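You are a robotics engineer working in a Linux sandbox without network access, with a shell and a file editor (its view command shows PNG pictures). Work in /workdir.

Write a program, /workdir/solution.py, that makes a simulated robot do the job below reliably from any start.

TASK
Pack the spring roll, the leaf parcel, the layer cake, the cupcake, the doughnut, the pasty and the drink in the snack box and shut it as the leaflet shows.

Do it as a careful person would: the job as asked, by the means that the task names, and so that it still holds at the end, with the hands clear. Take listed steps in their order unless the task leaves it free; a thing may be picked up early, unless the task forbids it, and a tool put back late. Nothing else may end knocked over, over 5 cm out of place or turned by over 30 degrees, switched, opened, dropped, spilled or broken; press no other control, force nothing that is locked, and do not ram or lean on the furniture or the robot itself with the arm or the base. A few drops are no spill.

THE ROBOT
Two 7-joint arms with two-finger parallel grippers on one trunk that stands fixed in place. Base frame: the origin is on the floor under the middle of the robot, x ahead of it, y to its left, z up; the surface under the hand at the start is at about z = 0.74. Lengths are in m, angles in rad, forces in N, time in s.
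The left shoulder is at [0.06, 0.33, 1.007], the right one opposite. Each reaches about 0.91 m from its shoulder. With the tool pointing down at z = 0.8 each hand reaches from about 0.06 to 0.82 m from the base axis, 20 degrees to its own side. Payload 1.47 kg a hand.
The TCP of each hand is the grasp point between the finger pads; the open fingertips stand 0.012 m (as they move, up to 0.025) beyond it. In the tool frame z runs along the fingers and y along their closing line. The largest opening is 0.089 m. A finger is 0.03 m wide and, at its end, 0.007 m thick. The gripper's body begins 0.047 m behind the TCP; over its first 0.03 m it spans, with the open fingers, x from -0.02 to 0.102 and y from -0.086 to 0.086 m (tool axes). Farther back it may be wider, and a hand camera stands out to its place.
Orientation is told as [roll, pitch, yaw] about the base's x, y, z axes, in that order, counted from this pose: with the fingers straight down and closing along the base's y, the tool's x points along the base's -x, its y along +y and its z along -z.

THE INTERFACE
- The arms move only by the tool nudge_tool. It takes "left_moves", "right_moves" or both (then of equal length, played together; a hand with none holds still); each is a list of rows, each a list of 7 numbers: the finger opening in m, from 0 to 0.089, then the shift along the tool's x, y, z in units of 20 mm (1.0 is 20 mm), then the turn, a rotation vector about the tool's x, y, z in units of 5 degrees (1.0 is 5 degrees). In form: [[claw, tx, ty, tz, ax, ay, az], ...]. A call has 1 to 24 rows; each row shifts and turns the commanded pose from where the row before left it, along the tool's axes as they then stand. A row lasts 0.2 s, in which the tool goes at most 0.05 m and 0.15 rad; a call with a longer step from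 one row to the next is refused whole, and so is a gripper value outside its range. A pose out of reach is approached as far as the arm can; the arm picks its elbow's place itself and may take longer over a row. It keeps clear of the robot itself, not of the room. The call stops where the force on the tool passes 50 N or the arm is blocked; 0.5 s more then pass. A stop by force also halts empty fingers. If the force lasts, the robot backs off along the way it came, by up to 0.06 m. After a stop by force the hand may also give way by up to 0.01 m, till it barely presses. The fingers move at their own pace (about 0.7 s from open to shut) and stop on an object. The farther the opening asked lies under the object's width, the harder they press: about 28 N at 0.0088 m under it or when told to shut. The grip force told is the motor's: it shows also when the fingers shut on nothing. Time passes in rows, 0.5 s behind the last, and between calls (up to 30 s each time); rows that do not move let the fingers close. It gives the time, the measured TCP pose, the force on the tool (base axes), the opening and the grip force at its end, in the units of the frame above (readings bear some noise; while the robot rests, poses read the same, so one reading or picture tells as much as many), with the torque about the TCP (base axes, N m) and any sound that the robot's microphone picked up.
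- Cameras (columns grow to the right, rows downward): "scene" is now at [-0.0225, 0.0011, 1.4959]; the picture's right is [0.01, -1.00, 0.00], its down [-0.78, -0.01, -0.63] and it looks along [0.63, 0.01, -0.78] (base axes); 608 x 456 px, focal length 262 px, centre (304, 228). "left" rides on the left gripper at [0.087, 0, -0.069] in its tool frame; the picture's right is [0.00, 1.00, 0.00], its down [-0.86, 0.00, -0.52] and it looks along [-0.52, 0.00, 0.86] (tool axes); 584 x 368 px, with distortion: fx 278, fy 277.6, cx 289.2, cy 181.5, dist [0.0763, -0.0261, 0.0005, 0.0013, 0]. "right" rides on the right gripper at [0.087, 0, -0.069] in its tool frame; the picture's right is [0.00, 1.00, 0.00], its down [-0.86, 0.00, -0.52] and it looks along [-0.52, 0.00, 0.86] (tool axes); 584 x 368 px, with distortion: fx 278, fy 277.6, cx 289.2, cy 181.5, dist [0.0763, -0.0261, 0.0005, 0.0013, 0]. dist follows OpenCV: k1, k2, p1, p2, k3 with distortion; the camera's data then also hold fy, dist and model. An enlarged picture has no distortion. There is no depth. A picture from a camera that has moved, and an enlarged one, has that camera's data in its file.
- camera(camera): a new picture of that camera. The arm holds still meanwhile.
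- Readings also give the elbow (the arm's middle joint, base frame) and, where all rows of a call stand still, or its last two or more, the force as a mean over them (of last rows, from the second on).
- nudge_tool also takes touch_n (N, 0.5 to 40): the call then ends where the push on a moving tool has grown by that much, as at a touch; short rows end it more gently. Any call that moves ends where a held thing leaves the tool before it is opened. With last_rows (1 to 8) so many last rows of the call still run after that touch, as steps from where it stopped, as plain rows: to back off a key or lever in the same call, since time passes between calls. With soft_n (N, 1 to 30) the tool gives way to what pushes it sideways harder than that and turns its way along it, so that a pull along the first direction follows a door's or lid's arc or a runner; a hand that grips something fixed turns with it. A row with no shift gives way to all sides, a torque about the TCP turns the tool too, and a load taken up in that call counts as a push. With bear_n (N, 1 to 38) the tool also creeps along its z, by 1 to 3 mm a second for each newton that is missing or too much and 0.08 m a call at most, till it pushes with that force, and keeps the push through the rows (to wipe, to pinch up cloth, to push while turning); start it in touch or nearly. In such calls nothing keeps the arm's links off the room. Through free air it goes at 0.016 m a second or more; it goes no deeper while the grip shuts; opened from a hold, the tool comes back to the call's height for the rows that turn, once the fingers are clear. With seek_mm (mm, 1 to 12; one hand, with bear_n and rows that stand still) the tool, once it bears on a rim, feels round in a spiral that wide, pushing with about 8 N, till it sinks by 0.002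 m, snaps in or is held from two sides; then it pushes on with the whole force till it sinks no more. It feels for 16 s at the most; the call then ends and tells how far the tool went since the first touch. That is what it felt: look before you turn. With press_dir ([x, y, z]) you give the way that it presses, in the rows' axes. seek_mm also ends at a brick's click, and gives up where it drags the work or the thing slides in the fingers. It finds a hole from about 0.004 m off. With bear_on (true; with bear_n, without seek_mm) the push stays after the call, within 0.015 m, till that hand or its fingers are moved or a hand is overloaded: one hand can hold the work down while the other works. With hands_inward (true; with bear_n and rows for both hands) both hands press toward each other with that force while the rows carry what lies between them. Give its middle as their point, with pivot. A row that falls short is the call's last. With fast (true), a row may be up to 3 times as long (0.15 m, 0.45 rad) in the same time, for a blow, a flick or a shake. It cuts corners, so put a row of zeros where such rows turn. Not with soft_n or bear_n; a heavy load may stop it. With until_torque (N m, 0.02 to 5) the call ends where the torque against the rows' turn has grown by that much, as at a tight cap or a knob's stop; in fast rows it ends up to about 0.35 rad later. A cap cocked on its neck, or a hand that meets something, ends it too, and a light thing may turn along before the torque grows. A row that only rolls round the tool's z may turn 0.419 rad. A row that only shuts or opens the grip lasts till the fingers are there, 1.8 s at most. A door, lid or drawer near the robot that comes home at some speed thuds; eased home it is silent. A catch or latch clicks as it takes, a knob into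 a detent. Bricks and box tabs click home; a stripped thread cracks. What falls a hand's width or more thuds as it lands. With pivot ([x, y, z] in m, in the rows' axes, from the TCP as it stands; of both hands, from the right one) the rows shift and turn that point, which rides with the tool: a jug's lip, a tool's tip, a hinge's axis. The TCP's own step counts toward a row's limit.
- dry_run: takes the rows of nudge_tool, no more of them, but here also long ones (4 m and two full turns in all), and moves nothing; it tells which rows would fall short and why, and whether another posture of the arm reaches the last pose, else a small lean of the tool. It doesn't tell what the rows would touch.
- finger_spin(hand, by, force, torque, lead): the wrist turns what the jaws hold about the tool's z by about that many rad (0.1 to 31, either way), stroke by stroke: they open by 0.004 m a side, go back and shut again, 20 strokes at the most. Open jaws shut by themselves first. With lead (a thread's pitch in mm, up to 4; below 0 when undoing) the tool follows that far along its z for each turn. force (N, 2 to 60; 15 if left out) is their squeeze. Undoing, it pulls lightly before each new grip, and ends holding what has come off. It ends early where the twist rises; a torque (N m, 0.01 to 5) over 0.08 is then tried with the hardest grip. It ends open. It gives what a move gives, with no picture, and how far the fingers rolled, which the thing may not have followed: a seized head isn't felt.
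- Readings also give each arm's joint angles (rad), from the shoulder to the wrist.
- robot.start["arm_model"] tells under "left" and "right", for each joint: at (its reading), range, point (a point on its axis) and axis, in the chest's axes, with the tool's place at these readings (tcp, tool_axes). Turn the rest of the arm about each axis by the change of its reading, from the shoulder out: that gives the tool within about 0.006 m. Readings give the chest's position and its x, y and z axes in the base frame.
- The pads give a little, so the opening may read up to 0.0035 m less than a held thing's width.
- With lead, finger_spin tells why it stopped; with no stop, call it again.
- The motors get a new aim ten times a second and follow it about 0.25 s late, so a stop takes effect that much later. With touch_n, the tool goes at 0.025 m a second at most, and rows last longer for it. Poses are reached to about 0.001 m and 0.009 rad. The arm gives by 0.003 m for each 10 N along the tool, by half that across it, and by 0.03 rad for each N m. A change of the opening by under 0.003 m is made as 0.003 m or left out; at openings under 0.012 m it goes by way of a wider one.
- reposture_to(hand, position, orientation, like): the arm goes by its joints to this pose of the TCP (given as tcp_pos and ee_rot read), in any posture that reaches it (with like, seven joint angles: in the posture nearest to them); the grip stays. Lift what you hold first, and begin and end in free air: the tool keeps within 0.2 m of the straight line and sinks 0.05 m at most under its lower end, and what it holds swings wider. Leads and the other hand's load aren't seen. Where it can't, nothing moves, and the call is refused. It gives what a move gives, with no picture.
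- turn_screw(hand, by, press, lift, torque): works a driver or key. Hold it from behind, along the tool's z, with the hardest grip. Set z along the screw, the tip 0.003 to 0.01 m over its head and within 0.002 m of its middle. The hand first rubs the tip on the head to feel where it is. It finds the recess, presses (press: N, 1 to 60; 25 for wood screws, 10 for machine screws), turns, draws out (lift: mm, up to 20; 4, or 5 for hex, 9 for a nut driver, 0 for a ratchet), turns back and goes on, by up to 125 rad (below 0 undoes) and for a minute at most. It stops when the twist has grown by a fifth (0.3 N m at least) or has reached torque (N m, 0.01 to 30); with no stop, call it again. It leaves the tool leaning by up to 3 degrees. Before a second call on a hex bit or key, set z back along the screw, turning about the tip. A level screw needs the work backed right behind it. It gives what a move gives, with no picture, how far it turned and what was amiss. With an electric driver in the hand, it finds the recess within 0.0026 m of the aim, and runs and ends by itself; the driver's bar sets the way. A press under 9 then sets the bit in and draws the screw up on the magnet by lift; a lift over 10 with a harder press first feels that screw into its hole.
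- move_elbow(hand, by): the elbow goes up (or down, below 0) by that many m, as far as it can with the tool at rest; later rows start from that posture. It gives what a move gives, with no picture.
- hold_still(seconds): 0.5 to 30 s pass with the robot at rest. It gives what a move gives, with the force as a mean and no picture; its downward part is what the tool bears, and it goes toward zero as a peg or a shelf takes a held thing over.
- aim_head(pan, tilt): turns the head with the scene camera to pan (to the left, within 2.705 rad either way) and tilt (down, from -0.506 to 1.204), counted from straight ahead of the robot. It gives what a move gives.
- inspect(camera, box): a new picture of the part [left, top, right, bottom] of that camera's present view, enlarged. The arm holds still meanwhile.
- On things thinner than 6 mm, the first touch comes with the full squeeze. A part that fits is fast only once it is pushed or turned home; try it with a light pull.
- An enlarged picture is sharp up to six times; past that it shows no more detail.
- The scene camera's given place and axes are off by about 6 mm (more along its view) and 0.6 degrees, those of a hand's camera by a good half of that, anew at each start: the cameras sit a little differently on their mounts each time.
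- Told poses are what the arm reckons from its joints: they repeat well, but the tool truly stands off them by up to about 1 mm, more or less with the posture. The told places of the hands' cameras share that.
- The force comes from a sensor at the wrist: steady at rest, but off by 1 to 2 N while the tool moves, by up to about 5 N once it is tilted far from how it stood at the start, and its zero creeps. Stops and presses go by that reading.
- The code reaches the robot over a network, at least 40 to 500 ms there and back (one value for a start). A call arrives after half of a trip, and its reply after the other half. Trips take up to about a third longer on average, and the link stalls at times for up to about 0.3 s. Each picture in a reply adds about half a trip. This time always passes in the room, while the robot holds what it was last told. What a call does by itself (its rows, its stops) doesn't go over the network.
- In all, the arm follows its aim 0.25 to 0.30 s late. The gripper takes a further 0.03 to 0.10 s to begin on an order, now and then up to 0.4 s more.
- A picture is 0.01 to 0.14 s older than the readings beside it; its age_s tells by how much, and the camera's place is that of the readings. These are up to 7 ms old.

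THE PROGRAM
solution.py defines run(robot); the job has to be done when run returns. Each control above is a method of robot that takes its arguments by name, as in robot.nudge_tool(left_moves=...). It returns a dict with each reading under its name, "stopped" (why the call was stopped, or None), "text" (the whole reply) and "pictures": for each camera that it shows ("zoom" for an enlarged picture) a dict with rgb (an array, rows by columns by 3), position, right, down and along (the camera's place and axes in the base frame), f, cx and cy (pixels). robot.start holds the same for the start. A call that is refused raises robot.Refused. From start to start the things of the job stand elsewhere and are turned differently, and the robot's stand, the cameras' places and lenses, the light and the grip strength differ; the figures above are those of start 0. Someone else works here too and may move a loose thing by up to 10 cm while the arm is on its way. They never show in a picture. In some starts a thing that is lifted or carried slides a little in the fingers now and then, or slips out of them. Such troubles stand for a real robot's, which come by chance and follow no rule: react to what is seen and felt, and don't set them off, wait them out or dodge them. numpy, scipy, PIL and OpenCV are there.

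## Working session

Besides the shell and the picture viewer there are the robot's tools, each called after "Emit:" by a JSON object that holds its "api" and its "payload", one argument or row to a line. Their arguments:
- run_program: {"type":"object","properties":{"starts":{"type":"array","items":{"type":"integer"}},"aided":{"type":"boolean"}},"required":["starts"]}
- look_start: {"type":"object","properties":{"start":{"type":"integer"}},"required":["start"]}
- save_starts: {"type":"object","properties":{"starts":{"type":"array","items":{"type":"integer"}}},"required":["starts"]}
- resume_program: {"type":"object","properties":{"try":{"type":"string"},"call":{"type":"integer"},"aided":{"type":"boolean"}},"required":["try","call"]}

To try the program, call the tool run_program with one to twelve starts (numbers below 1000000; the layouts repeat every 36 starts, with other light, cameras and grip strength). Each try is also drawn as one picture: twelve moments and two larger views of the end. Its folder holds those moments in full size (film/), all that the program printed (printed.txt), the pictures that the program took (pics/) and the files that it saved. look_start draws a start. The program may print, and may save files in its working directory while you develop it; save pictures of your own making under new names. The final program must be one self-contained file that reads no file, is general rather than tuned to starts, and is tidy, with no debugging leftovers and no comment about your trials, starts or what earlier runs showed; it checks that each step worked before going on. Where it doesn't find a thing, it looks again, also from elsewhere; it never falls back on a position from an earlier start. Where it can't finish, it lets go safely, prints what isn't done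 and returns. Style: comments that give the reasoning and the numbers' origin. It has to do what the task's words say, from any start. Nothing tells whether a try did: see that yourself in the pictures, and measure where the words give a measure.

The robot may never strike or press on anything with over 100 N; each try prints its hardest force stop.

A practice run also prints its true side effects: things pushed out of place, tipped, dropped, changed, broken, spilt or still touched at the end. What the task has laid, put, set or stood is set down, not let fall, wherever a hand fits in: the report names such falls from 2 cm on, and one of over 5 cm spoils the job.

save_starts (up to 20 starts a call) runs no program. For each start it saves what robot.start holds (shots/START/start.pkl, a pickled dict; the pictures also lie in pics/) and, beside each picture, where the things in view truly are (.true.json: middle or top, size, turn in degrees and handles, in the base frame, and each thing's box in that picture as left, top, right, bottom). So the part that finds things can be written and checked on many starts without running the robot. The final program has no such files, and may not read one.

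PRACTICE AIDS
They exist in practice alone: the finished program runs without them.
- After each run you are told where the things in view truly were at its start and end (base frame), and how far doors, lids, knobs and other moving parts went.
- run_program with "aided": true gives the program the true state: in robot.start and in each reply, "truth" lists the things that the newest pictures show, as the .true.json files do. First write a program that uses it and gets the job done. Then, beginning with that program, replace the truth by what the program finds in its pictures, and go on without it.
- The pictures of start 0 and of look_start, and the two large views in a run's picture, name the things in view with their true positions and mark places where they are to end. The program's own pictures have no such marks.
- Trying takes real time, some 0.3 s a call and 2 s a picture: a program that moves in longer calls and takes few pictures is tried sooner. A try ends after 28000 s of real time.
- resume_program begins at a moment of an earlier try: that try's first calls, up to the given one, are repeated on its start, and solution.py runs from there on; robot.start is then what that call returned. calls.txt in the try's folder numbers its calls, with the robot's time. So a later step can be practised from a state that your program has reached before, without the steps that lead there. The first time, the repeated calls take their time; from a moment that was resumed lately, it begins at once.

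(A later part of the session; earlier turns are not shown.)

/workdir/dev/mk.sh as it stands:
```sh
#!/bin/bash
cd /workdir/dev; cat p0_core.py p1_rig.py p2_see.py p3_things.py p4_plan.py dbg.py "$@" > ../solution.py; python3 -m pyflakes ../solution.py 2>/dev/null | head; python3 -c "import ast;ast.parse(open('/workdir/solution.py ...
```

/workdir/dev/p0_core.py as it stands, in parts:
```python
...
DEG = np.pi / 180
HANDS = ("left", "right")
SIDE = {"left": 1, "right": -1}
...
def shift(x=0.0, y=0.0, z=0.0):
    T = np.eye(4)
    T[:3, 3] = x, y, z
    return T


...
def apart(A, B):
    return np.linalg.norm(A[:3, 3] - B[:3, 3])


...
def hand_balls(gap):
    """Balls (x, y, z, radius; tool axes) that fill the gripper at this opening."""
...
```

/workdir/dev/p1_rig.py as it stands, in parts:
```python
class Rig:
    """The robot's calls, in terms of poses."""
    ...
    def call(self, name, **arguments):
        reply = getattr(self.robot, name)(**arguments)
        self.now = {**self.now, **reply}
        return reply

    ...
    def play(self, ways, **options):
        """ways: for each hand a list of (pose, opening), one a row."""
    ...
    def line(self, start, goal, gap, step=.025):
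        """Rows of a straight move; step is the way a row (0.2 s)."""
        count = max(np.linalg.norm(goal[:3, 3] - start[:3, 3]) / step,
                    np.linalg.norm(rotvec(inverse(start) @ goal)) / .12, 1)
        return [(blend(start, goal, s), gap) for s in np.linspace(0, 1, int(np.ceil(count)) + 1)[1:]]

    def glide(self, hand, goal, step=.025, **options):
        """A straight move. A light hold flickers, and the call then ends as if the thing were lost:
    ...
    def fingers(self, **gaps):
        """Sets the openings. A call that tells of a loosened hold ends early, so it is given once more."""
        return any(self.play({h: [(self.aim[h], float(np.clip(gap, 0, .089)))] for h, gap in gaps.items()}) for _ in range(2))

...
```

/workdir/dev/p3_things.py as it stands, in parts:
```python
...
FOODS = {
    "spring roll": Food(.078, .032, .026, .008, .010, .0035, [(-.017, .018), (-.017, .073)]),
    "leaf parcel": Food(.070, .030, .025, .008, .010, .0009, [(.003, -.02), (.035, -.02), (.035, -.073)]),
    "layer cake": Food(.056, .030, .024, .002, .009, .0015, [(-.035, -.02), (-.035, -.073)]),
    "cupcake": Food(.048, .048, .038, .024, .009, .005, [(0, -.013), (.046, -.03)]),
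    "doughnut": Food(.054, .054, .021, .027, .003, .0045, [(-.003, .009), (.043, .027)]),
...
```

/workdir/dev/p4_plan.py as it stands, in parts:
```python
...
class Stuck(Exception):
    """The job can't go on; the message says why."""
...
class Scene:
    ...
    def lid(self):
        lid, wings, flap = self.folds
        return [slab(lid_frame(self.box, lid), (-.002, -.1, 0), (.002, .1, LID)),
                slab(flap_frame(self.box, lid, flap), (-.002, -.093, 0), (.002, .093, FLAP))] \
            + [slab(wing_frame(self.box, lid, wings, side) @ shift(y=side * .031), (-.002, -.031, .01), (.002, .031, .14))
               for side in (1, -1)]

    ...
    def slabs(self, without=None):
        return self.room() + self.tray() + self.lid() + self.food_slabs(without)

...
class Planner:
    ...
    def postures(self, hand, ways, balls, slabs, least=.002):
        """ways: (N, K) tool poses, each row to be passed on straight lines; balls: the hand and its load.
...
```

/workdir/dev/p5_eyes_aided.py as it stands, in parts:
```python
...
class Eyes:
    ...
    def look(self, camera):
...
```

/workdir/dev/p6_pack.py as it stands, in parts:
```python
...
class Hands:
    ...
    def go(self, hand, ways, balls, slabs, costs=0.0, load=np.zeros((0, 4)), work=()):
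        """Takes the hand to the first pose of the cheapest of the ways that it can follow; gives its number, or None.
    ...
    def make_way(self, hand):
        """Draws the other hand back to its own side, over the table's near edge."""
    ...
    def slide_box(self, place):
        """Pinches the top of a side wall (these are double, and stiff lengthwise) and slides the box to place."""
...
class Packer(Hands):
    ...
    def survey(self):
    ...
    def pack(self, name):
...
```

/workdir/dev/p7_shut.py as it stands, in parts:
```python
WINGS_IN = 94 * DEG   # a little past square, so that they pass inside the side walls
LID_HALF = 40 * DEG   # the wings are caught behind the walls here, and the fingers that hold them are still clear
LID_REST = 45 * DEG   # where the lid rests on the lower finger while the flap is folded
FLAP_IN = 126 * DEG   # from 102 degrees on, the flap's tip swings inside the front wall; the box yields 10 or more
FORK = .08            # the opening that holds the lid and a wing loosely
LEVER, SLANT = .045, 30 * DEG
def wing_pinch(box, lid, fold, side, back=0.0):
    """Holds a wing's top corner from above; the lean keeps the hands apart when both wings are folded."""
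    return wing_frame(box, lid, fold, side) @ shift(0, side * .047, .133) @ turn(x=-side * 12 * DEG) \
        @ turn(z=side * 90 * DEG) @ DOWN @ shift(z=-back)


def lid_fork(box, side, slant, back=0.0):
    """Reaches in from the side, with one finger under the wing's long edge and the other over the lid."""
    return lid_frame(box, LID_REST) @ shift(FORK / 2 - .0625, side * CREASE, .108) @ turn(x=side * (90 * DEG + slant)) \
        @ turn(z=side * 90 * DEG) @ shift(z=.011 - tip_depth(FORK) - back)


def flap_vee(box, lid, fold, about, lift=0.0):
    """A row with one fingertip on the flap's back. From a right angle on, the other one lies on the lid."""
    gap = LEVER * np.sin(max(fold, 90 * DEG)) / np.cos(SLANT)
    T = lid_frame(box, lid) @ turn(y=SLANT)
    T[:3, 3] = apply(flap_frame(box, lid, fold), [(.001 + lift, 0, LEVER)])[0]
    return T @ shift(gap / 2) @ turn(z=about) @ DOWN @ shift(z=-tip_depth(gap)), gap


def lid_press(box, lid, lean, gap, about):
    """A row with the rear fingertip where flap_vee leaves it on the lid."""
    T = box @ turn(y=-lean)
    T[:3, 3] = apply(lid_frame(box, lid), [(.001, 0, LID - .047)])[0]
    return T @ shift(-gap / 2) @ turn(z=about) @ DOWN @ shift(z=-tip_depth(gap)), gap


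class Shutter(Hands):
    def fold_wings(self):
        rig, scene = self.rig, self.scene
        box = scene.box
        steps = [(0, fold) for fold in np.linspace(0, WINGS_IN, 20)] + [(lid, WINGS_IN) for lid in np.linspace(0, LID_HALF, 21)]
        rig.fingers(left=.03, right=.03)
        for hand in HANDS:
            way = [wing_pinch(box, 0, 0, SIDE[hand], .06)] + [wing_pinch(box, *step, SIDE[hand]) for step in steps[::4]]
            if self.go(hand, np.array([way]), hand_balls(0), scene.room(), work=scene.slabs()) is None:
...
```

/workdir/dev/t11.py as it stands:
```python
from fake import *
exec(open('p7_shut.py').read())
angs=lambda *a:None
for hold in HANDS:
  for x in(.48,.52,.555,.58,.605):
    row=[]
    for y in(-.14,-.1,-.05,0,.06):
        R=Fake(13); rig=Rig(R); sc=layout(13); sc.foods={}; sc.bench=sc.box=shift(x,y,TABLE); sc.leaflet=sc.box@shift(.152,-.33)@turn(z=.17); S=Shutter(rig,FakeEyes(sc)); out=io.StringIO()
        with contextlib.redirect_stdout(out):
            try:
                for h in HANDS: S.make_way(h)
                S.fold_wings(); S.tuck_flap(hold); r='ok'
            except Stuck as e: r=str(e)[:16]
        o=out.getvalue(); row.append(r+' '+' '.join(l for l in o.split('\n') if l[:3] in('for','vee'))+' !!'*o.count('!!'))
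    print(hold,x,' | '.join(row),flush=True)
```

```bash
cd /workdir/dev; cp p7_shut.py old_p7.py; python3 - <<'E'
s=open('p7_shut.py').read()
i=s.index('class Shutter')
s=s[:i]+'''def fork_ways(box, side):
    return np.array([[lid_fork(box, side, slant * DEG, back) for back in (.06, 0)] for slant in (0, 15, 30)])


def tuck_rows(box, about):
    """The rows that fold the flap, and those that then lower the lid: up to 72 degrees with the flap held in,
    and, as its tip is then behind the front wall, the rest of the way with one finger on the lid."""
    lids = np.linspace(LID_REST, 72 * DEG, 18)
    gap = flap_vee(box, 0, FLAP_IN, about)[1]
    return ([flap_vee(box, LID_HALF, 0, about, lift) for lift in (.06, .04, .02, .01)]
            + [flap_vee(box, LID_REST, fold, about) for fold in np.linspace(0, FLAP_IN, 24)],
            [flap_vee(box, lid, FLAP_IN, about) for lid in lids]
            + [lid_press(box, lids[-1], lean, gap, about) for lean in np.linspace(lids[-1] - SLANT, 0, 8)]
            + [lid_press(box, lids[-1], 0, wider, about) for wider in np.linspace(gap, .065, 4)]
            + [lid_press(box, lid, 0, .065, about) for lid in np.linspace(lids[-1], 90 * DEG, 12)])


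class Shutter(Hands):
    def fold_wings(self):
        rig, scene = self.rig, self.scene
        box = scene.box
        steps = [(0, fold) for fold in np.linspace(0, WINGS_IN, 20)] + [(lid, WINGS_IN) for lid in np.linspace(0, LID_HALF, 21)]
        rig.fingers(left=.03, right=.03)
        for hand in HANDS:
            way = [wing_pinch(box, 0, 0, SIDE[hand], .06)] + [wing_pinch(box, *step, SIDE[hand]) for step in steps[::4]]
            if self.go(hand, np.array([way]), hand_balls(0), scene.room(), work=scene.slabs()) is None:
                raise Stuck(f"the {hand} hand doesn't get to its wing")
            self.eyes.look(hand)  #D
        rig.play({hand: rig.line(rig.aim[hand], wing_pinch(box, 0, 0, SIDE[hand]), .03, .015) for hand in HANDS})
        rig.fingers(left=0, right=0)
        print('pinch', [rig.now[h + '_width'] for h in HANDS])  #D
        rig.play({hand: [(wing_pinch(box, *step, SIDE[hand]), 0) for step in steps] for hand in HANDS})
        scene.folds = LID_HALF, WINGS_IN, 0
        angs(rig, 'wings')  #D

    def let_go_wing(self, hand):
        self.rig.fingers(**{hand: .03})
        self.rig.glide(hand, wing_pinch(self.scene.box, LID_HALF, WINGS_IN - 2 * DEG, SIDE[hand], .06))

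    def tuck_flap(self):
        rig, scene = self.rig, self.scene
        box, room = scene.box, scene.room()
        choices = [tuck_rows(box, about * DEG) for about in (90, -90)]
        tucks = np.array([[T for T, _ in (fold + lower)[::3]] for fold, lower in choices])
        holder, folder = min((HANDS, HANDS[::-1]), key=lambda hands: (hands[0] == "right")
                             + self.plan.postures(hands[0], fork_ways(box, SIDE[hands[0]]), hand_balls(FORK), room)[1].min()
                             + self.plan.postures(hands[1], tucks, hand_balls(.05), room)[1].min())
        self.let_go_wing(holder)
        forks = fork_ways(box, SIDE[holder])
        rig.fingers(**{holder: FORK})
        best = self.go(holder, forks, hand_balls(FORK), room, work=scene.slabs())
        if best is None:
            raise Stuck("no hand gets to the lid's side")
        out, fork = forks[best]
        rig.glide(holder, fork, .015)
        self.let_go_wing(folder)
        rig.fingers(**{folder: choices[0][0][0][1]})
        best = self.go(folder, tucks, hand_balls(.05), room, work=scene.slabs())
        if best is None:
            raise Stuck("no hand gets to the flap")
        fold, lower = choices[best]
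        rig.play({folder: fold})
        rig.glide(holder, out)
        angs(rig, 'fork out ' + holder, (holder,))  #D
        rig.play({folder: lower[:18]})
        angs(rig, 'lower', (holder,))  #D
        rig.play({folder: lower[18:]})
        rig.glide(folder, shift(z=.08) @ rig.aim[folder])
        scene.folds = 90 * DEG, 90 * DEG, 90 * DEG
        angs(rig, 'free', (holder, 'scene'))  #D
'''
open('p7_shut.py','w').write(s)
E
cat > e12.py <<'E'

def run(robot):
    rig=Rig(robot); eyes=Eyes(rig); P=Packer(rig,eyes); S=Shutter(rig,eyes)
    P.survey()
    try:
        for n in FOODS: P.pack(n)
        for _ in range(2):
            if apart(P.scene.box,P.scene.bench)>.03: P.slide_box(P.scene.bench)
        for h in HANDS: P.make_way(h)
        S.fold_wings(); S.tuck_flap()
    except Stuck as e: print('STUCK',e)
    for h in HANDS: P.make_way(h)
    eyes.look('scene')
E
sed -i 's/S.fold_wings(); S.tuck_flap(hold)/S.fold_wings(); S.tuck_flap()/; s/for hold in HANDS:/for hold in "x":/' t11.py; python3 t11.py; ./mk.sh p5_eyes_aided.py p6_pack.py p7_shut.py e12.py
```

```text
x 0.48 ok  !! !! !! | ok  | ok  | ok  | ok 
x 0.52 ok  | ok  | ok  | ok  | ok 
x 0.555 ok  | ok  | ok  | ok  | ok 
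x 0.58 ok  | ok  | ok  | ok  | ok 
x 0.605 ok  | ok  | ok  | ok  | ok 
```

Emit:
{"api": "run_program", "payload": {
  "starts": [0,28,1,9],
  "aided": true
}}

```text
start 0: the program ran to its end; ended at 630 s after 451 calls; force stops 0; side effects: none; picture: runs/030_start0/film.png
truly, at the start (base frame, m): snack box inside top [0.559, 0.01, 0.742], turned -90.0 degrees; leaf parcel middle [0.616, -0.289, 0.752], turned 133.0 degrees; layer cake middle [0.405, 0.012, 0.752], turned -6.0 degrees; cupcake middle [0.68, 0.166, 0.759], turned 106.0 degrees; doughnut middle [0.412, 0.246, 0.751], turned 123.0 degrees; pasty middle [0.771, 0.176, 0.75], turned -172.0 degrees; drink middle [0.583, 0.369, 0.76], turned -113.0 degrees; snack box middle [0.555, 0.01, 0.741], turned -90.0 degrees; snack box left lid wing middle [0.629, 0.135, 0.886], turned to 0.0 degrees (shut 90.0, open 0.0); snack box left wall top middle [0.555, 0.114, 0.811], turned to 90.0 degrees (shut 90.0, open 0.0); snack box left front ear middle [0.515, 0.114, 0.774], turned to 89.6 degrees (shut 90.0, open 0.0); snack box tuck flap middle [0.629, 0.01, 0.988], turned to 0.0 degrees (shut 90.0, open 0.0); snack box left outer wall middle [0.555, 0.116, 0.776], turned to 89.6 degrees (shut 90.0, open 0.0); snack box left inner wall middle [0.555, 0.111, 0.776], turned to 90.0 degrees (shut 90.0, open 0.0); snack box right wall top middle [0.555, -0.094, 0.811], turned to 90.0 degrees (shut 90.0, open 0.0); snack box right lid wing middle [0.629, -0.115, 0.886], turned to 0.0 degrees (shut 90.0, open 0.0)
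truly, at the end (base frame, m): spring roll middle [0.419, 0.164, 0.755], turned 0.0 degrees; snack box inside top [0.439, 0.091, 0.742], turned -90.0 degrees; leaf parcel middle [0.471, 0.018, 0.754], turned 180.0 degrees; layer cake middle [0.399, 0.017, 0.754], turned 0.0 degrees; cupcake middle [0.435, 0.077, 0.761], turned -30.0 degrees; doughnut middle [0.37, 0.3, 0.751], turned 161.0 degrees; drink middle [0.583, 0.369, 0.76], turned -113.0 degrees; snack box middle [0.435, 0.091, 0.741], turned -90.0 degrees; snack box left lid wing middle [0.508, 0.215, 0.886], turned to 0.0 degrees (shut 90.0, open 0.0); snack box left wall top middle [0.435, 0.194, 0.811], turned to 89.9 degrees (shut 90.0, open 0.0); snack box left front ear middle [0.395, 0.194, 0.774], turned to 89.6 degrees (shut 90.0, open 0.0); snack box left outer wall middle [0.435, 0.197, 0.776], turned to 89.6 degrees (shut 90.0, open 0.0); snack box left inner wall middle [0.435, 0.192, 0.776], turned to 89.9 degrees (shut 90.0, open 0.0); snack box tuck flap middle [0.508, 0.091, 0.988], turned to -0.0 degrees (shut 90.0, open 0.0); short teal divider middle [0.485, 0.505, 0.768], turned -90.0 degrees; long white divider middle [0.525, 0.505, 0.768], turned -90.0 degrees
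truly, parts that move: snack box left lid wing turns from 90 (shut) to 0 (open) degrees: 0 at the start, 0 to 0 on the way, 0 at the end; snack box left wall top turns from 90 (shut) to 0 (open) degrees: 90 at the start, 89.9 to 90 on the way, 89.9 at the end; snack box left front ear turns from 90 (shut) to 0 (open) degrees: 89.6 at the start, 89.6 to 89.6 on the way, 89.6 at the end; snack box tuck flap turns from 90 (shut) to 0 (open) degrees: 0 at the start, 0 to 0 on the way, -0 at the end; snack box left outer wall turns from 90 (shut) to 0 (open) degrees: 89.6 at the start, 89.6 to 89.6 on the way, 89.6 at the end; snack box left inner wall turns from 90 (shut) to 0 (open) degrees: 90 at the start, 89.9 to 90 on the way, 89.9 at the end; snack box right wall top turns from 90 (shut) to 0 (open) degrees: 90 at the start, 90 to 90.3 on the way, 90.2 at the end; snack box right lid wing turns from 90 (shut) to 0 (open) degrees: 0 at the start, 0 to 0 on the way, 0 at the end
leaflet [ 0.157 -0.376] 4.9 0.34
spring roll room [-0.08  0.08] ['layer cake']
layer cake left 0.8 0.0 True
spring roll room [-0.08  0.08] []
  wall 0.0067
spring roll right 1.5 0.4 True
   moved at stage 1
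spring roll room [-0.12  0.08] []
  wall 0.0067
spring roll right 0.9 0.0 True
   set [-15  18] 0  t136   pushed [-16  73] 0  t146
leaf parcel right 0.7 0.0 True
   set [  4 -20] 0  t180   pushed [ 34 -20] 0  t190
   pushed [ 36 -73] 0  t202
layer cake left 1.3 0.4 True
   set [-35 -21] 0  t237   pushed [-36 -74] 0  t247
cupcake left 1.0 0.2 True
   set [  0 -14]   t294  no push [0.039, 0.003, 0.002, 0.002]
doughnut left 2.5 0.2 False
   in hand [-0.002 -0.001  0.027] 9 13.3
   !! t=321 stopped (left hand): the held thing left the tool
   in hand [-0.055 -0.011  0.106] 0 0.0
   lost on the way
doughnut left 2.5 0.2 False
doughnut left 2.3 0.0 False
doughnut left 2.3 0.0 False
doughnut left 2.3 0.0 False
   !! t=428 stopped in row 2 (left hand): the held thing left the tool
   in hand [-0.     0.     0.006] 0 1.3
   in hand [-0.     0.     0.006] 0 1.1
doughnut left 2.3 0.0 False
doughnut left 2.3 0.0 False
doughnut left 2.3 0.0 False
   gap 49.5 w 49.9 [7.0]
   in hand [-0.001  0.001  0.003] 0 0.7
doughnut left 2.3 0.0 False
   !! t=545 stopped in row 5 (left hand): the held thing left the tool
doughnut left 2.3 0.0 False
doughnut left 2.3 0.0 False
doughnut left 2.3 0.0 False
STUCK the doughnut didn't get into the box

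start 28: the program ran to its end; ended at 639 s after 382 calls; force stops 0; side effects: none; picture: runs/030_start28/film.png
truly, at the start (base frame, m): snack box inside top [0.609, -0.14, 0.742], turned -90.0 degrees; leaf parcel middle [0.702, -0.351, 0.752], turned -98.0 degrees; layer cake middle [0.547, -0.329, 0.752], turned 147.0 degrees; cupcake middle [0.615, 0.198, 0.759], turned 88.0 degrees; doughnut middle [0.547, 0.079, 0.751], turned -170.0 degrees; pasty middle [0.767, -0.025, 0.75], turned -150.0 degrees; drink middle [0.809, 0.064, 0.76], turned -126.0 degrees; snack box middle [0.605, -0.14, 0.741], turned -90.0 degrees; snack box left lid wing middle [0.679, -0.015, 0.886], turned to 0.0 degrees (shut 90.0, open 0.0); short teal divider middle [0.535, 0.355, 0.768], turned -90.0 degrees; long white divider middle [0.575, 0.355, 0.768], turned -90.0 degrees; long white divider middle [0.615, 0.355, 0.768], turned -90.0 degrees; divider rack middle [0.575, 0.355, 0.75], turned -90.0 degrees; snack box left wall top middle [0.605, -0.036, 0.811], turned to 90.0 degrees (shut 90.0, open 0.0); snack box left outer wall middle [0.605, -0.034, 0.776], turned to 89.6 degrees (shut 90.0, open 0.0); snack box tuck flap middle [0.679, -0.14, 0.988], turned to 0.0 degrees (shut 90.0, open 0.0)
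truly, at the end (base frame, m): spring roll middle [0.602, -0.065, 0.755], turned 1.0 degrees; short teal divider middle [0.535, 0.355, 0.768], turned -90.0 degrees; long white divider middle [0.575, 0.355, 0.768], turned -90.0 degrees; divider rack middle [0.575, 0.355, 0.75], turned -90.0 degrees; snack box right wall top middle [0.62, -0.242, 0.811], turned to 90.1 degrees (shut 90.0, open 0.0); long white divider middle [0.615, 0.355, 0.768], turned -90.0 degrees; snack box tuck flap middle [0.548, -0.138, 0.779], turned to 90.8 degrees (shut 90.0, open 0.0); snack box front wall middle [0.546, -0.138, 0.776], turned to 89.2 degrees (shut 90.0, open 0.0); snack box right outer wall middle [0.62, -0.244, 0.776], turned to 89.6 degrees (shut 90.0, open 0.0); snack box right inner wall middle [0.62, -0.24, 0.776], turned to 89.9 degrees (shut 90.0, open 0.0); snack box lid middle [0.619, -0.138, 0.811], turned to 88.8 degrees (shut 90.0, open 0.0); pink gift box middle [0.62, 0.58, 0.763], turned -90.0 degrees
truly, parts that move: snack box left lid wing turns from 90 (shut) to 0 (open) degrees: 0 at the start, -0.4 to 94.2 on the way, 89.1 at the end; snack box left wall top turns from 90 (shut) to 0 (open) degrees: 90 at the start, 89.7 to 90 on the way, 89.8 at the end; snack box left outer wall turns from 90 (shut) to 0 (open) degrees: 89.6 at the start, 89.6 to 89.6 on the way, 89.6 at the end; snack box tuck flap turns from 90 (shut) to 0 (open) degrees: 0 at the start, 0 to 112.9 on the way, 90.8 at the end; snack box right lid wing turns from 90 (shut) to 0 (open) degrees: 0 at the start, 0 to 94.9 on the way, 88.6 at the end; snack box lid turns from 90 (shut) to 0 (open) degrees: 0 at the start, -0.2 to 88.8 on the way, 88.8 at the end; snack box left inner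 wall turns from 90 (shut) to 0 (open) degrees: 90 at the start, 89.7 to 90 on the way, 89.7 at the end; snack box left back ear turns from 90 (shut) to 0 (open) degrees: 89.6 at the start, 89.6 to 89.6 on the way, 89.6 at the end
leaflet [ 0.22  -0.378] 0.2 0.32
spring roll room [-0.16  0.04] []
  wall 0.0068
spring roll right 1.1 0.2 True
   set [-17  18] 0  t89   pushed [-18  74] 1  t100
leaf parcel right 0.8 0.0 True
   set [  3 -20] 0  t140   pushed [ 34 -21] 0  t151
   pushed [ 36 -72] 0  t165
layer cake right 0.8 0.0 True
   moved at stage 1
layer cake room [-0.2   0.12] []
  wall 0.0068
layer cake right 0.8 0.0 True
   set [-35 -20] 0  t243   pushed [-35 -74] -1  t254
cupcake left 0.7 0.0 True
   set [  0 -13]   t295   pushed [ 43 -30]   t306
doughnut left 2.6 0.4 False
doughnut left 1.2 0.0 True
   !! t=364 stopped in row 2 (left hand): the held thing left the tool
   set [-2  8]   t383   pushed [42 28]   t394
pasty right 2.7 0.4 False
pasty right 1.0 0.0 True
   set [-25  19] 0  t459
drink left 2.1 0.4 False
   gap 52.0 w 54.2 [17.6]
drink left 0.7 0.2 True
   gap 52.0 w 54.9 [17.9]
   set [-12 -29]   t532
  wall 0.0068
pinch [0.0019, 0.0019]
wings [lid 39.4] lid None flap 0.0 LW 94.1 RW 94.7 box [0.606, -0.141, 0.741] -90.0 0 F [0.8, 2.7, 3.2] [-0.7, -2.7, -1.9]
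fork out left [lid 48.5] lid 47.9 flap 112.9 LW 88.2 RW 88.2 box [0.616, -0.139, 0.741] -90.0 0 F [0.4, -0.6, 2.0] [-0.9, -1.6, 1.4]
lower [lid 74.0] lid 72.7 flap 109.9 LW 88.8 RW 88.5 box [0.618, -0.138, 0.741] -90.0 0 F [0.3, -0.6, 1.8] [-1.4, 1.1, -0.1]
free [lid 90.0] lid 88.8 flap 90.8 LW 89.1 RW 88.6 box [0.62, -0.138, 0.741] -90.0 0 F [0.4, 0.0, 1.8] [-0.7, -0.3, 0.1]

start 1: the program ran to its end; ended at 544 s after 420 calls; force stops 0; side effects: none; picture: runs/030_start1/film.png
truly, at the start (base frame, m): spring roll middle [0.433, -0.181, 0.753], turned 71.0 degrees; snack box inside top [0.559, -0.04, 0.742], turned -90.0 degrees; layer cake middle [0.61, -0.259, 0.752], turned -161.0 degrees; cupcake middle [0.638, 0.123, 0.759], turned 105.0 degrees; pasty middle [0.411, -0.002, 0.75], turned -65.0 degrees; drink middle [0.482, 0.2, 0.76], turned 30.0 degrees; snack box middle [0.555, -0.04, 0.741], turned -90.0 degrees; snack box right lid wing middle [0.629, -0.164, 0.886], turned to 0.0 degrees (shut 90.0, open 0.0); snack box right wall top middle [0.555, -0.144, 0.811], turned to 90.0 degrees (shut 90.0, open 0.0); snack box tuck flap middle [0.629, -0.04, 0.988], turned to 0.0 degrees (shut 90.0, open 0.0); snack box right front ear middle [0.515, -0.143, 0.774], turned to 89.6 degrees (shut 90.0, open 0.0); snack box right outer wall middle [0.555, -0.146, 0.776], turned to 89.6 degrees (shut 90.0, open 0.0); snack box right inner wall middle [0.555, -0.141, 0.776], turned to 90.0 degrees (shut 90.0, open 0.0); snack box lid middle [0.629, -0.04, 0.883], turned to 0.0 degrees (shut 90.0, open 0.0); snack box left lid wing middle [0.628, 0.085, 0.886], turned to 0.0 degrees (shut 90.0, open 0.0); snack box left wall top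 middle [0.555, 0.064, 0.811], turned to 90.0 degrees (shut 90.0, open 0.0)
truly, at the end (base frame, m): spring roll middle [0.416, 0.113, 0.755], turned -178.0 degrees; snack box inside top [0.438, 0.04, 0.742], turned -90.0 degrees; leaf parcel middle [0.47, -0.032, 0.754], turned 0.0 degrees; layer cake middle [0.399, -0.034, 0.754], turned 0.0 degrees; cupcake middle [0.432, 0.026, 0.761], turned -76.0 degrees; doughnut middle [0.383, 0.236, 0.751], turned -117.0 degrees; pasty middle [0.37, -0.2, 0.75], turned -120.0 degrees; drink middle [0.482, 0.2, 0.76], turned 30.0 degrees; snack box middle [0.434, 0.04, 0.741], turned -90.0 degrees; snack box left lid wing middle [0.507, 0.165, 0.886], turned to -0.0 degrees (shut 90.0, open 0.0); short teal divider middle [0.485, 0.455, 0.768], turned -90.0 degrees; snack box left wall top middle [0.434, 0.144, 0.811], turned to 89.9 degrees (shut 90.0, open 0.0); snack box right lid wing middle [0.508, -0.084, 0.886], turned to 0.0 degrees (shut 90.0, open 0.0); long white divider middle [0.525, 0.455, 0.768], turned -90.0 degrees; snack box left front ear middle [0.394, 0.144, 0.774], turned to 89.6 degrees (shut 90.0, open 0.0); snack box left outer wall middle [0.434, 0.146, 0.776], turned to 89.6 degrees (shut 90.0, open 0.0)
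truly, parts that move: snack box right lid wing turns from 90 (shut) to 0 (open) degrees: 0 at the start, 0 to 0 on the way, 0 at the end; snack box right wall top turns from 90 (shut) to 0 (open) degrees: 90 at the start, 90 to 90.2 on the way, 90.2 at the end; snack box tuck flap turns from 90 (shut) to 0 (open) degrees: 0 at the start, 0 to 0 on the way, 0 at the end; snack box right front ear turns from 90 (shut) to 0 (open) degrees: 89.6 at the start, 89.6 to 89.7 on the way, 89.6 at the end; snack box right outer wall turns from 90 (shut) to 0 (open) degrees: 89.6 at the start, 89.6 to 89.9 on the way, 89.7 at the end; snack box right inner wall turns from 90 (shut) to 0 (open) degrees: 90 at the start, 90 to 90.2 on the way, 90.1 at the end; snack box lid turns from 90 (shut) to 0 (open) degrees: 0 at the start, 0 to 0 on the way, -0 at the end; snack box left lid wing turns from 90 (shut) to 0 (open) degrees: 0 at the start, 0 to 0 on the way, -0 at the end
leaflet [ 0.211 -0.378] -0.7 0.32
spring roll right 0.8 0.0 True
   set [-17  18] 0  t52   pushed [-18  74] 1  t62
leaf parcel room [-0.12  0.08] ['pasty']
pasty right 2.0 0.4 True
leaf parcel room [-0.12  0.08] []
  wall 0.0068
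leaf parcel right 0.8 0.0 True
   set [  3 -20] 0  t144   pushed [ 34 -20] 0  t153
   pushed [ 36 -72] 0  t167
layer cake right 0.9 0.0 True
   in hand [0.    0.    0.005] 1 1.1
   set [-34 -20] 0  t205   pushed [-35 -74] 0  t215
cupcake left 1.0 0.2 True
   set [ -2 -14]   t253  no push [0.038, 0.009, 0.002, 0.002]
doughnut left 2.6 0.2 False
doughnut left 2.3 0.0 False
doughnut left 2.3 0.0 False
doughnut left 2.3 0.0 False
doughnut left 2.3 0.0 False
doughnut left 2.3 0.0 False
doughnut left 2.3 0.0 False
doughnut left 2.3 0.0 False
   !! t=456 stopped in row 5 (left hand): the held thing left the tool
doughnut left 2.3 0.0 False
doughnut left 2.3 0.0 False
   !! t=499 stopped (left hand): the held thing left the tool
   in hand [0.003 0.001 0.095] 0 0.0
   lost on the way
doughnut left 2.3 0.0 False
doughnut left 2.3 0.0 False
   !! t=538 stopped in row 3 (left hand): the held thing left the tool
   in hand [-0.004 -0.019  0.03 ] 0 0.1
   in hand [-0.004 -0.019  0.095] 0 0.1
   lost on the way
STUCK the doughnut didn't get into the box

start 9: the program ran to its end; ended at 345 s after 328 calls; force stops 0; side effects: none; picture: runs/030_start9/film.png
truly, at the start (base frame, m): spring roll middle [0.602, -0.168, 0.753], turned -64.0 degrees; snack box inside top [0.559, 0.01, 0.742], turned -90.0 degrees; leaf parcel middle [0.577, -0.31, 0.752], turned 2.0 degrees; layer cake middle [0.392, 0.013, 0.752], turned 143.0 degrees; cupcake middle [0.718, -0.094, 0.759], turned 43.0 degrees; doughnut middle [0.702, 0.332, 0.751], turned 45.0 degrees; pasty middle [0.532, 0.259, 0.75], turned -66.0 degrees; snack box middle [0.555, 0.01, 0.741], turned -90.0 degrees; snack box right lid wing middle [0.629, -0.114, 0.886], turned to 0.0 degrees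 (shut 90.0, open 0.0); snack box right wall top middle [0.555, -0.094, 0.811], turned to 90.0 degrees (shut 90.0, open 0.0); snack box right front ear middle [0.515, -0.093, 0.774], turned to 89.6 degrees (shut 90.0, open 0.0); snack box tuck flap middle [0.629, 0.01, 0.988], turned to 0.0 degrees (shut 90.0, open 0.0); snack box right outer wall middle [0.555, -0.096, 0.776], turned to 89.6 degrees (shut 90.0, open 0.0); snack box right inner wall middle [0.555, -0.091, 0.776], turned to 90.0 degrees (shut 90.0, open 0.0); snack box lid middle [0.629, 0.01, 0.883], turned to 0.0 degrees (shut 90.0, open 0.0); snack box front wall middle [0.481, 0.01, 0.776], turned to 90.0 degrees (shut 90.0, open 0.0)
truly, at the end (base frame, m): spring roll middle [0.539, 0.165, 0.755], turned 0.0 degrees; snack box inside top [0.56, 0.091, 0.742], turned -90.0 degrees; leaf parcel middle [0.558, 0.071, 0.754], turned -180.0 degrees; layer cake middle [0.369, 0.101, 0.752], turned 150.0 degrees; cupcake middle [0.718, -0.094, 0.759], turned 43.0 degrees; doughnut middle [0.702, 0.332, 0.751], turned 45.0 degrees; pasty middle [0.532, 0.259, 0.75], turned -66.0 degrees; snack box middle [0.556, 0.091, 0.741], turned -90.0 degrees; snack box left wall top middle [0.556, 0.195, 0.811], turned to 90.0 degrees (shut 90.0, open 0.0); snack box left lid wing middle [0.629, 0.215, 0.886], turned to 0.0 degrees (shut 90.0, open 0.0); short teal divider middle [0.485, 0.505, 0.768], turned -90.0 degrees; snack box left outer wall middle [0.556, 0.197, 0.776], turned to 89.6 degrees (shut 90.0, open 0.0); snack box left inner wall middle [0.556, 0.192, 0.776], turned to 90.0 degrees (shut 90.0, open 0.0); snack box front wall middle [0.482, 0.091, 0.776], turned to 90.0 degrees (shut 90.0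, open 0.0); long white divider middle [0.525, 0.505, 0.768], turned -90.0 degrees; snack box tuck flap middle [0.629, 0.091, 0.988], turned to -0.0 degrees (shut 90.0, open 0.0)
truly, parts that move: snack box right lid wing turns from 90 (shut) to 0 (open) degrees: 0 at the start, 0 to 0 on the way, -0 at the end; snack box right wall top turns from 90 (shut) to 0 (open) degrees: 90 at the start, 90 to 90.3 on the way, 90.3 at the end; snack box right front ear turns from 90 (shut) to 0 (open) degrees: 89.6 at the start, 89.6 to 89.6 on the way, 89.6 at the end; snack box tuck flap turns from 90 (shut) to 0 (open) degrees: 0 at the start, 0 to 0 on the way, -0 at the end; snack box right outer wall turns from 90 (shut) to 0 (open) degrees: 89.6 at the start, 89.6 to 89.7 on the way, 89.7 at the end; snack box right inner wall turns from 90 (shut) to 0 (open) degrees: 90 at the start, 90 to 90 on the way, 90 at the end; snack box lid turns from 90 (shut) to 0 (open) degrees: 0 at the start, 0 to 0 on the way, -0 at the end; snack box front wall turns from 90 (shut) to 0 (open) degrees: 90 at the start, 90 to 90 on the way, 90 at the end
leaflet [ 0.199 -0.378] 3.0 0.33
spring roll room [0.   0.08] []
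  wall 0.0068
spring roll right 0.7 0.0 True
   set [-17  18] 0  t60   pushed [-17  74] 0  t69
leaf parcel right 0.8 0.0 True
   set [  2 -20] 0  t97  no push [0.007, 0.002, 0.01, 0.009]
  no push [0.0, 0.0, 0.011, 0.011]
layer cake left 2.1 0.0 False
   moved at stage 1
layer cake left 2.1 0.0 False
   gap 28.5 w 26.4 [15.5]
   !! t=118 stopped in row 2 (left hand): the held thing left the tool
   in hand [0.    0.    0.011] 0 0.6
   in hand [ 0.    -0.     0.012] 0 0.8
layer cake left 2.1 0.0 False
layer cake left 2.1 0.0 False
layer cake left 2.1 0.0 False
layer cake left 2.1 0.0 False
layer cake left 2.1 0.0 False
layer cake left 2.1 0.0 False
layer cake left 2.1 0.0 False
layer cake left 2.1 0.0 False
layer cake left 2.1 0.0 False
layer cake left 2.1 0.0 False
STUCK the layer cake didn't get into the box
```

```bash
cd /workdir/runs/030_start9; ls; head -c 1500 calls.txt; echo; grep -n "" calls.txt | sed -n 85,135p | cut -c1-220
```

```text
calls.txt
film
film.png
log.pkl
pics
printed.txt
solution.py
1 2.6 s reposture_to
2 2.8 s camera
3 4.7 s reposture_to
4 4.8 s camera
5 5.0 s camera
6 7.2 s reposture_to
7 9.1 s reposture_to
8 9.2 s camera
9 14.5 s reposture_to
10 14.6 s camera
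11 18.9 s reposture_to
12 20.1 s nudge_tool
13 22.3 s reposture_to
14 22.4 s camera
15 23.3 s nudge_tool
16 24.8 s nudge_tool
17 26.0 s nudge_tool
18 28.4 s nudge_tool
19 29.7 s nudge_tool
20 30.9 s nudge_tool
21 31.0 s camera
22 32.7 s nudge_tool
23 35.1 s reposture_to
24 37.2 s reposture_to
25 37.3 s camera
26 39.0 s nudge_tool
27 40.2 s nudge_tool
28 40.3 s camera
29 42.5 s nudge_tool
30 42.6 s camera
31 43.7 s nudge_tool
32 45.1 s nudge_tool
33 45.9 s nudge_tool
34 47.1 s nudge_tool
35 47.3 s camera
36 48.8 s reposture_to
37 50.8 s reposture_to
38 52.8 s reposture_to
39 52.9 s camera
40 53.9 s nudge_tool
41 55.5 s nudge_tool
42 57.4 s nudge_tool
43 59.2 s nudge_tool
44 60.6 s nudge_tool
45 60.8 s camera
46 62.2 s nudge_tool
47 63.2 s reposture_to
48 64.9 s nudge_tool
49 67.1 s nudge_tool
50 68.1 s nudge_tool
51 69.7 s nudge_tool
52 69.8 s camera
53 71.6 s nudge_tool
54 74.1 s reposture_to
55 76.2 s reposture_to
56 76.3 s camera
57 77.2 s nudge_tool
58 78.5 s nudge_tool
59 78.6 s camera
60 80.7 s nudge_tool
61 80.9 s camera
62 82.0 s nudge_tool
63 82.9 s nudge_tool
64 84.1 s nudge_tool
65 84.2 s camera
66 88.3 s reposture_to
67 90.2 s reposture_to
68 90.3 s camera
69 91.2 s nudge_tool
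70 92.9 s nudge_tool
71 94.8 s nudge_tool
72 95.8 s nudge_tool
73 97.3 s nudge_tool
74 97.5 s camera
75 100.5 
85:85 110.0 s nudge_tool
86:86 111.2 s reposture_to
87:87 111.3 s camera
88:88 112.2 s nudge_tool
89:89 113.4 s nudge_tool
90:90 113.5 s camera
91:91 115.7 s nudge_tool
92:92 115.8 s camera
93:93 116.8 s nudge_tool
94:94 117.7 s nudge_tool
95:95 118.4 s nudge_tool
96:96 119.5 s nudge_tool
97:97 119.6 s camera
98:98 120.8 s reposture_to
99:99 120.9 s camera
100:100 121.8 s nudge_tool
101:101 123.5 s nudge_tool
102:102 125.1 s nudge_tool
103:103 126.1 s nudge_tool
104:104 127.5 s nudge_tool
105:105 127.7 s camera
106:106 129.2 s nudge_tool
107:107 130.2 s reposture_to
108:108 130.3 s camera
109:109 131.2 s nudge_tool
110:110 132.4 s nudge_tool
111:111 132.6 s camera
112:112 134.7 s nudge_tool
113:113 134.8 s camera
114:114 135.9 s nudge_tool
115:115 137.2 s nudge_tool
116:116 138.3 s hold_still
117:117 139.5 s hold_still
118:118 140.6 s hold_still
119:119 141.9 s nudge_tool
120:120 142.0 s camera
121:121 143.2 s reposture_to
122:122 143.3 s camera
123:123 144.2 s nudge_tool
124:124 145.8 s nudge_tool
125:125 147.7 s nudge_tool
126:126 148.7 s nudge_tool
127:127 150.1 s nudge_tool
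128:128 150.3 s camera
129:129 151.8 s nudge_tool
130:130 152.7 s reposture_to
131:131 152.8 s camera
132:132 153.8 s nudge_tool
133:133 155.0 s nudge_tool
134:134 155.1 s camera
135:135 157.2 s nudge_tool
```

```bash
cd /workdir/runs; python3 - <<'E'
import pickle,numpy as np
for d in ['030_start0','030_start28','030_start1','030_start9','027_start13']:
    L=pickle.load(open(d+'/log.pkl','rb')); print(d)
    for e in L:
        if e['tag'].startswith('in_hand'):
            h=e['camera']; n=e['tag'].split(None,2)[2].strip(); t=e['truth'].get(n)
            if not t: continue
            dd=(np.linalg.inv(e['aim'][h])@np.r_[t['centre'],1])[:3]-(np.linalg.inv(e['grip'])@[0,0,t['size'][2]/2,1])[:3]
            print('  %-26s t%4.0f gap %.1f w %.1f F %4.1f'%(e['tag'][8:],e['now']['t'],e['gap'][h]*1e3,e['now'][h+'_width']*1e3,e['now'][h+'_finger_force']),(dd*1e3).round().astype(int),t['tilt'],'z %.3f'%t['centre'][2])
E
```

```text
030_start0
  pick layer cake            t  27 gap 28.5 w 28.5 F  1.3 [1 0 0] 0 z 0.782
  put layer cake             t  30 gap 28.5 w 28.5 F  0.8 [0 0 0] 0 z 0.847
  pick spring roll           t 117 gap 28.5 w 28.8 F  1.8 [0 0 1] 0 z 0.782
  put spring roll            t 127 gap 28.5 w 28.8 F  1.9 [2 0 0] 0 z 0.850
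  pick leaf parcel           t 166 gap 29.1 w 29.1 F  1.9 [-1  1  0] 0 z 0.782
  put leaf parcel            t 172 gap 29.1 w 29.1 F  1.6 [-1  0  1] 0 z 0.848
  pick layer cake            t 222 gap 28.5 w 28.8 F  1.5 [0 0 0] 0 z 0.782
  put layer cake             t 228 gap 28.5 w 28.8 F  0.6 [0 0 0] 0 z 0.849
  pick cupcake               t 275 gap 43.0 w 44.0 F  1.3 [0 0 1] 0 z 0.788
  put cupcake                t 285 gap 43.0 w 44.0 F  1.6 [0 1 1] 0 z 0.855
  pick doughnut              t 320 gap 49.5 w 44.8 F 13.3 [-2 -1 27] 9 z 0.754
  put doughnut               t 323 gap 49.5 w 48.8 F  0.0 [-55 -11 106] 0 z 0.751
  pick doughnut              t 342 gap 49.5 w 49.9 F  1.3 [1 0 0] 0 z 0.780
  put doughnut               t 345 gap 49.5 w 49.9 F  1.2 [1 1 0] 0 z 0.845
  pick doughnut              t 376 gap 49.5 w 49.6 F  1.4 [0 0 1] 0 z 0.780
  put doughnut               t 378 gap 49.5 w 49.6 F  0.8 [0 0 1] 0 z 0.845
  pick doughnut              t 402 gap 49.5 w 49.6 F  1.6 [0 0 2] 0 z 0.779
  put doughnut               t 404 gap 49.5 w 49.6 F  1.2 [0 0 2] 0 z 0.844
  pick doughnut              t 429 gap 49.5 w 49.6 F  1.3 [0 0 6] 0 z 0.775
  put doughnut               t 431 gap 49.5 w 49.6 F  1.1 [0 0 6] 0 z 0.840
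  pick doughnut              t 459 gap 49.5 w 49.9 F  0.8 [ 0  0 -1] 0 z 0.782
  put doughnut               t 461 gap 49.5 w 49.9 F  0.7 [-1  0  0] 0 z 0.846
  pick doughnut              t 485 gap 49.5 w 49.6 F  1.8 [0 0 1] 0 z 0.780
  put doughnut               t 487 gap 49.5 w 49.6 F  1.1 [0 0 1] 0 z 0.845
  pick doughnut              t 512 gap 49.5 w 49.9 F  1.1 [-1  0  2] 0 z 0.779
  put doughnut               t 514 gap 49.5 w 49.9 F  0.7 [-1  1  3] 0 z 0.843
  pick doughnut              t 538 gap 49.5 w 49.3 F  0.5 [0 0 1] 0 z 0.780
  put doughnut               t 540 gap 49.5 w 49.3 F  1.1 [0 0 1] 0 z 0.845
  pick doughnut              t 564 gap 49.5 w 49.9 F  0.7 [0 0 1] 0 z 0.780
  put doughnut               t 566 gap 49.5 w 49.9 F  0.7 [0 0 1] 0 z 0.845
  pick doughnut              t 590 gap 49.5 w 49.3 F  1.1 [0 0 1] 0 z 0.780
  put doughnut               t 592 gap 49.5 w 49.3 F  1.2 [0 0 1] 0 z 0.845
  pick doughnut              t 616 gap 49.5 w 49.9 F  0.8 [0 0 0] 0 z 0.781
  put doughnut               t 618 gap 49.5 w 49.9 F  1.3 [0 0 1] 0 z 0.845
030_start28
  pick spring roll           t  70 gap 28.5 w 28.8 F  2.4 [0 0 1] 0 z 0.782
  put spring roll            t  81 gap 28.5 w 28.8 F  1.5 [0 0 1] 0 z 0.849
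  pick leaf parcel           t 123 gap 29.1 w 29.5 F  0.8 [0 0 0] 0 z 0.782
  put leaf parcel            t 131 gap 29.1 w 29.5 F  1.1 [ 0 -1 -1] 0 z 0.850
  pick layer cake            t 225 gap 28.5 w 28.8 F  0.7 [ 0 -1  0] 0 z 0.782
  put layer cake             t 234 gap 28.5 w 28.8 F  0.7 [1 0 1] 0 z 0.848
  pick cupcake               t 278 gap 43.0 w 44.0 F  1.5 [ 0 -1  0] 0 z 0.789
  put cupcake                t 287 gap 43.0 w 44.0 F  1.3 [0 0 1] 0 z 0.855
  pick doughnut              t 335 gap 49.5 w 49.6 F  1.2 [-1  0  1] 0 z 0.780
  put doughnut               t 337 gap 49.5 w 49.6 F  0.9 [-1  1  0] 0 z 0.846
  pick doughnut              t 365 gap 49.5 w 49.9 F  1.3 [0 0 1] 0 z 0.780
  put doughnut               t 375 gap 49.5 w 49.9 F  1.7 [-1  0  1] 0 z 0.847
  pick pasty                 t 416 gap 30.6 w 31.6 F  1.7 [1 1 1] 0 z 0.780
  put pasty                  t 422 gap 30.6 w 31.6 F  1.8 [0 0 0] 0 z 0.845
  pick pasty                 t 445 gap 30.6 w 31.6 F  1.4 [-1  0 -1] 0 z 0.781
  put pasty                  t 450 gap 30.6 w 31.6 F  2.3 [ 0  0 -1] 0 z 0.848
  pick drink                 t 484 gap 52.0 w 54.2 F 17.9 [0 0 0] 0 z 0.790
  put drink                  t 487 gap 52.0 w 54.2 F 17.7 [0 0 0] 0 z 0.855
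  pick drink                 t 510 gap 52.0 w 54.9 F 17.9 [0 0 0] 0 z 0.790
  put drink                  t 523 gap 52.0 w 54.2 F 17.0 [1 0 1] 1 z 0.856
030_start1
  pick spring roll           t  36 gap 28.5 w 28.8 F  1.7 [0 0 0] 0 z 0.783
  put spring roll            t  44 gap 28.5 w 28.8 F  1.3 [1 0 0] 0 z 0.850
  pick pasty                 t  83 gap 30.6 w 31.7 F  1.2 [0 0 0] 0 z 0.780
  put pasty                  t  85 gap 30.6 w 31.7 F  1.0 [0 0 0] 0 z 0.845
  pick leaf parcel           t 130 gap 29.1 w 29.7 F  1.2 [ 0  0 -1] 0 z 0.783
  put leaf parcel            t 136 gap 29.1 w 29.7 F  1.3 [0 0 0] 0 z 0.849
  pick layer cake            t 189 gap 28.5 w 28.8 F  0.9 [0 0 0] 0 z 0.782
  put layer cake             t 197 gap 28.5 w 28.8 F  1.1 [0 0 5] 1 z 0.844
  pick cupcake               t 235 gap 43.0 w 44.0 F  1.4 [0 0 1] 0 z 0.788
  put cupcake                t 245 gap 43.0 w 44.0 F  1.5 [1 0 1] 0 z 0.855
  pick doughnut              t 276 gap 49.5 w 49.5 F  1.6 [-1  1  1] 0 z 0.779
  put doughnut               t 282 gap 49.5 w 49.5 F  1.6 [-2  0  2] 1 z 0.843
  pick doughnut              t 305 gap 49.5 w 50.4 F  0.8 [0 0 1] 0 z 0.780
  put doughnut               t 306 gap 49.5 w 50.4 F  1.6 [0 0 1] 0 z 0.845
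  pick doughnut              t 330 gap 49.5 w 50.4 F  0.6 [0 0 1] 0 z 0.780
  put doughnut               t 332 gap 49.5 w 50.4 F  1.4 [0 0 1] 0 z 0.845
  pick doughnut              t 355 gap 49.5 w 49.9 F  0.8 [-1  0  1] 0 z 0.780
  put doughnut               t 357 gap 49.5 w 49.9 F  0.9 [-1  0  1] 0 z 0.845
  pick doughnut              t 379 gap 49.5 w 49.5 F  1.4 [0 0 2] 0 z 0.779
  put doughnut               t 381 gap 49.5 w 49.5 F  1.6 [0 0 2] 0 z 0.844
  pick doughnut              t 402 gap 49.5 w 49.5 F  1.4 [0 0 1] 0 z 0.780
  put doughnut               t 404 gap 49.5 w 49.5 F  1.6 [0 0 2] 0 z 0.844
  pick doughnut              t 426 gap 49.5 w 50.4 F  1.3 [0 0 1] 0 z 0.780
  put doughnut               t 428 gap 49.5 w 50.4 F  1.5 [0 0 2] 0 z 0.844
  pick doughnut              t 450 gap 49.5 w 49.9 F  1.4 [0 0 1] 0 z 0.780
  put doughnut               t 451 gap 49.5 w 49.9 F  1.6 [0 0 1] 0 z 0.845
  pick doughnut              t 474 gap 49.5 w 49.5 F  0.8 [0 0 1] 0 z 0.780
  put doughnut               t 476 gap 49.5 w 49.5 F  1.6 [0 0 1] 0 z 0.845
  pick doughnut              t 498 gap 49.5 w 50.4 F  1.0 [0 0 1] 0 z 0.780
  put doughnut               t 500 gap 49.5 w 49.5 F  0.0 [ 3  1 95] 0 z 0.751
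  pick doughnut              t 515 gap 49.5 w 49.5 F  1.0 [0 0 0] 0 z 0.781
  put doughnut               t 516 gap 49.5 w 49.5 F  0.8 [0 0 1] 0 z 0.845
  pick doughnut              t 539 gap 49.5 w 49.3 F  0.1 [ -4 -19  30] 0 z 0.751
  put doughnut               t 541 gap 49.5 w 49.3 F  0.1 [ -4 -19  95] 0 z 0.751
030_start9
  pick spring roll           t  47 gap 28.5 w 28.8 F  2.4 [ 0 -1  0] 0 z 0.783
  put spring roll            t  53 gap 28.5 w 28.8 F  1.7 [-1  0  0] 0 z 0.850
  pick leaf parcel           t  84 gap 29.1 w 29.2 F  0.8 [0 0 0] 0 z 0.782
  put leaf parcel            t  90 gap 29.1 w 29.2 F  1.6 [1 0 0] 1 z 0.849
  pick layer cake            t 120 gap 28.5 w 29.2 F  0.6 [ 0  0 11] 0 z 0.771
  put layer cake             t 121 gap 28.5 w 29.2 F  0.8 [ 0  0 12] 0 z 0.835
  pick layer cake            t 142 gap 28.5 w 28.8 F  1.3 [0 0 1] 0 z 0.781
  put layer cake             t 143 gap 28.5 w 28.8 F  0.9 [0 0 1] 0 z 0.846
  pick layer cake            t 164 gap 28.5 w 29.2 F  1.1 [ 1 -1  0] 0 z 0.782
  put layer cake             t 165 gap 28.5 w 29.2 F  0.6 [ 1 -1  0] 0 z 0.847
  pick layer cake            t 186 gap 28.5 w 28.4 F  0.2 [-1  0  1] 0 z 0.781
  put layer cake             t 188 gap 28.5 w 28.4 F  0.8 [0 0 0] 0 z 0.847
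  pick layer cake            t 209 gap 28.5 w 28.8 F  0.5 [-1  0  1] 0 z 0.781
  put layer cake             t 210 gap 28.5 w 28.8 F  0.8 [0 0 1] 0 z 0.846
  pick layer cake            t 229 gap 28.5 w 29.2 F  1.1 [-1  0  0] 0 z 0.782
  put layer cake             t 230 gap 28.5 w 29.2 F  0.7 [-1 -1 -1] 0 z 0.848
  pick layer cake            t 251 gap 28.5 w 28.4 F  1.3 [-1 -1  0] 0 z 0.782
  put layer cake             t 252 gap 28.5 w 28.4 F  0.7 [0 0 1] 0 z 0.846
  pick layer cake            t 270 gap 28.5 w 28.8 F  0.8 [-1  0  1] 0 z 0.781
  put layer cake             t 272 gap 28.5 w 28.8 F  1.3 [0 0 1] 0 z 0.846
  pick layer cake            t 290 gap 28.5 w 29.2 F  1.1 [0 0 0] 0 z 0.782
  put layer cake             t 291 gap 28.5 w 29.2 F  1.1 [0 0 0] 0 z 0.847
  pick layer cake            t 312 gap 28.5 w 28.4 F  1.1 [-1 -1  1] 0 z 0.781
  put layer cake             t 314 gap 28.5 w 28.4 F  0.8 [0 0 1] 0 z 0.846
  pick layer cake            t 335 gap 28.5 w 29.2 F  0.7 [-1 -1  0] 0 z 0.782
  put layer cake             t 336 gap 28.5 w 29.2 F  0.7 [-1  0  0] 0 z 0.847
027_start13
```

```bash
cd /workdir/dev; cat > e13.py <<'E'

def run(robot):
    print(robot.start['text'][:600])
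    rig=Rig(robot); h='left'
    def show(tag): print(tag,'t %.1f w %.1f F %.1f'%(rig.now['t'],rig.now[h+'_width']*1e3,rig.now[h+'_finger_force']),rig.now['stopped'],rig.now['text'][:100].replace('\n',' ') if rig.now['stopped'] else '')
    show('start')
    for g in (.0285,.0285):
        rig.play({h:[(rig.aim[h],g)]}); show(g)
    rig.call('hold_still',seconds=.5); show('hold')
    rig.play({h:[(rig.aim[h],.052)]}); show('open')
    rig.glide(h,shift(z=.08)@rig.aim[h]); 
    g=.052
    for d in (-.5,-.5,-.5,-.5,-1,-1,-1,-1.4,-1.4,-1.6,-1.6,-2,-2,-2.5,-2.5,-3,-3.2,0,0,1,1,1,2,2,-4,-.9,0,0,-4,-1.6,0,0):
        g+=d/1000; rig.play({h:[(rig.aim[h],g)]}); print('%+.1f %.1f:%.1f/%.1f'%(d,g*1e3,rig.now[h+'_width']*1e3,rig.now[h+'_finger_force']),end='  ')
E
./mk.sh e13.py
```

```text
(no output)
```

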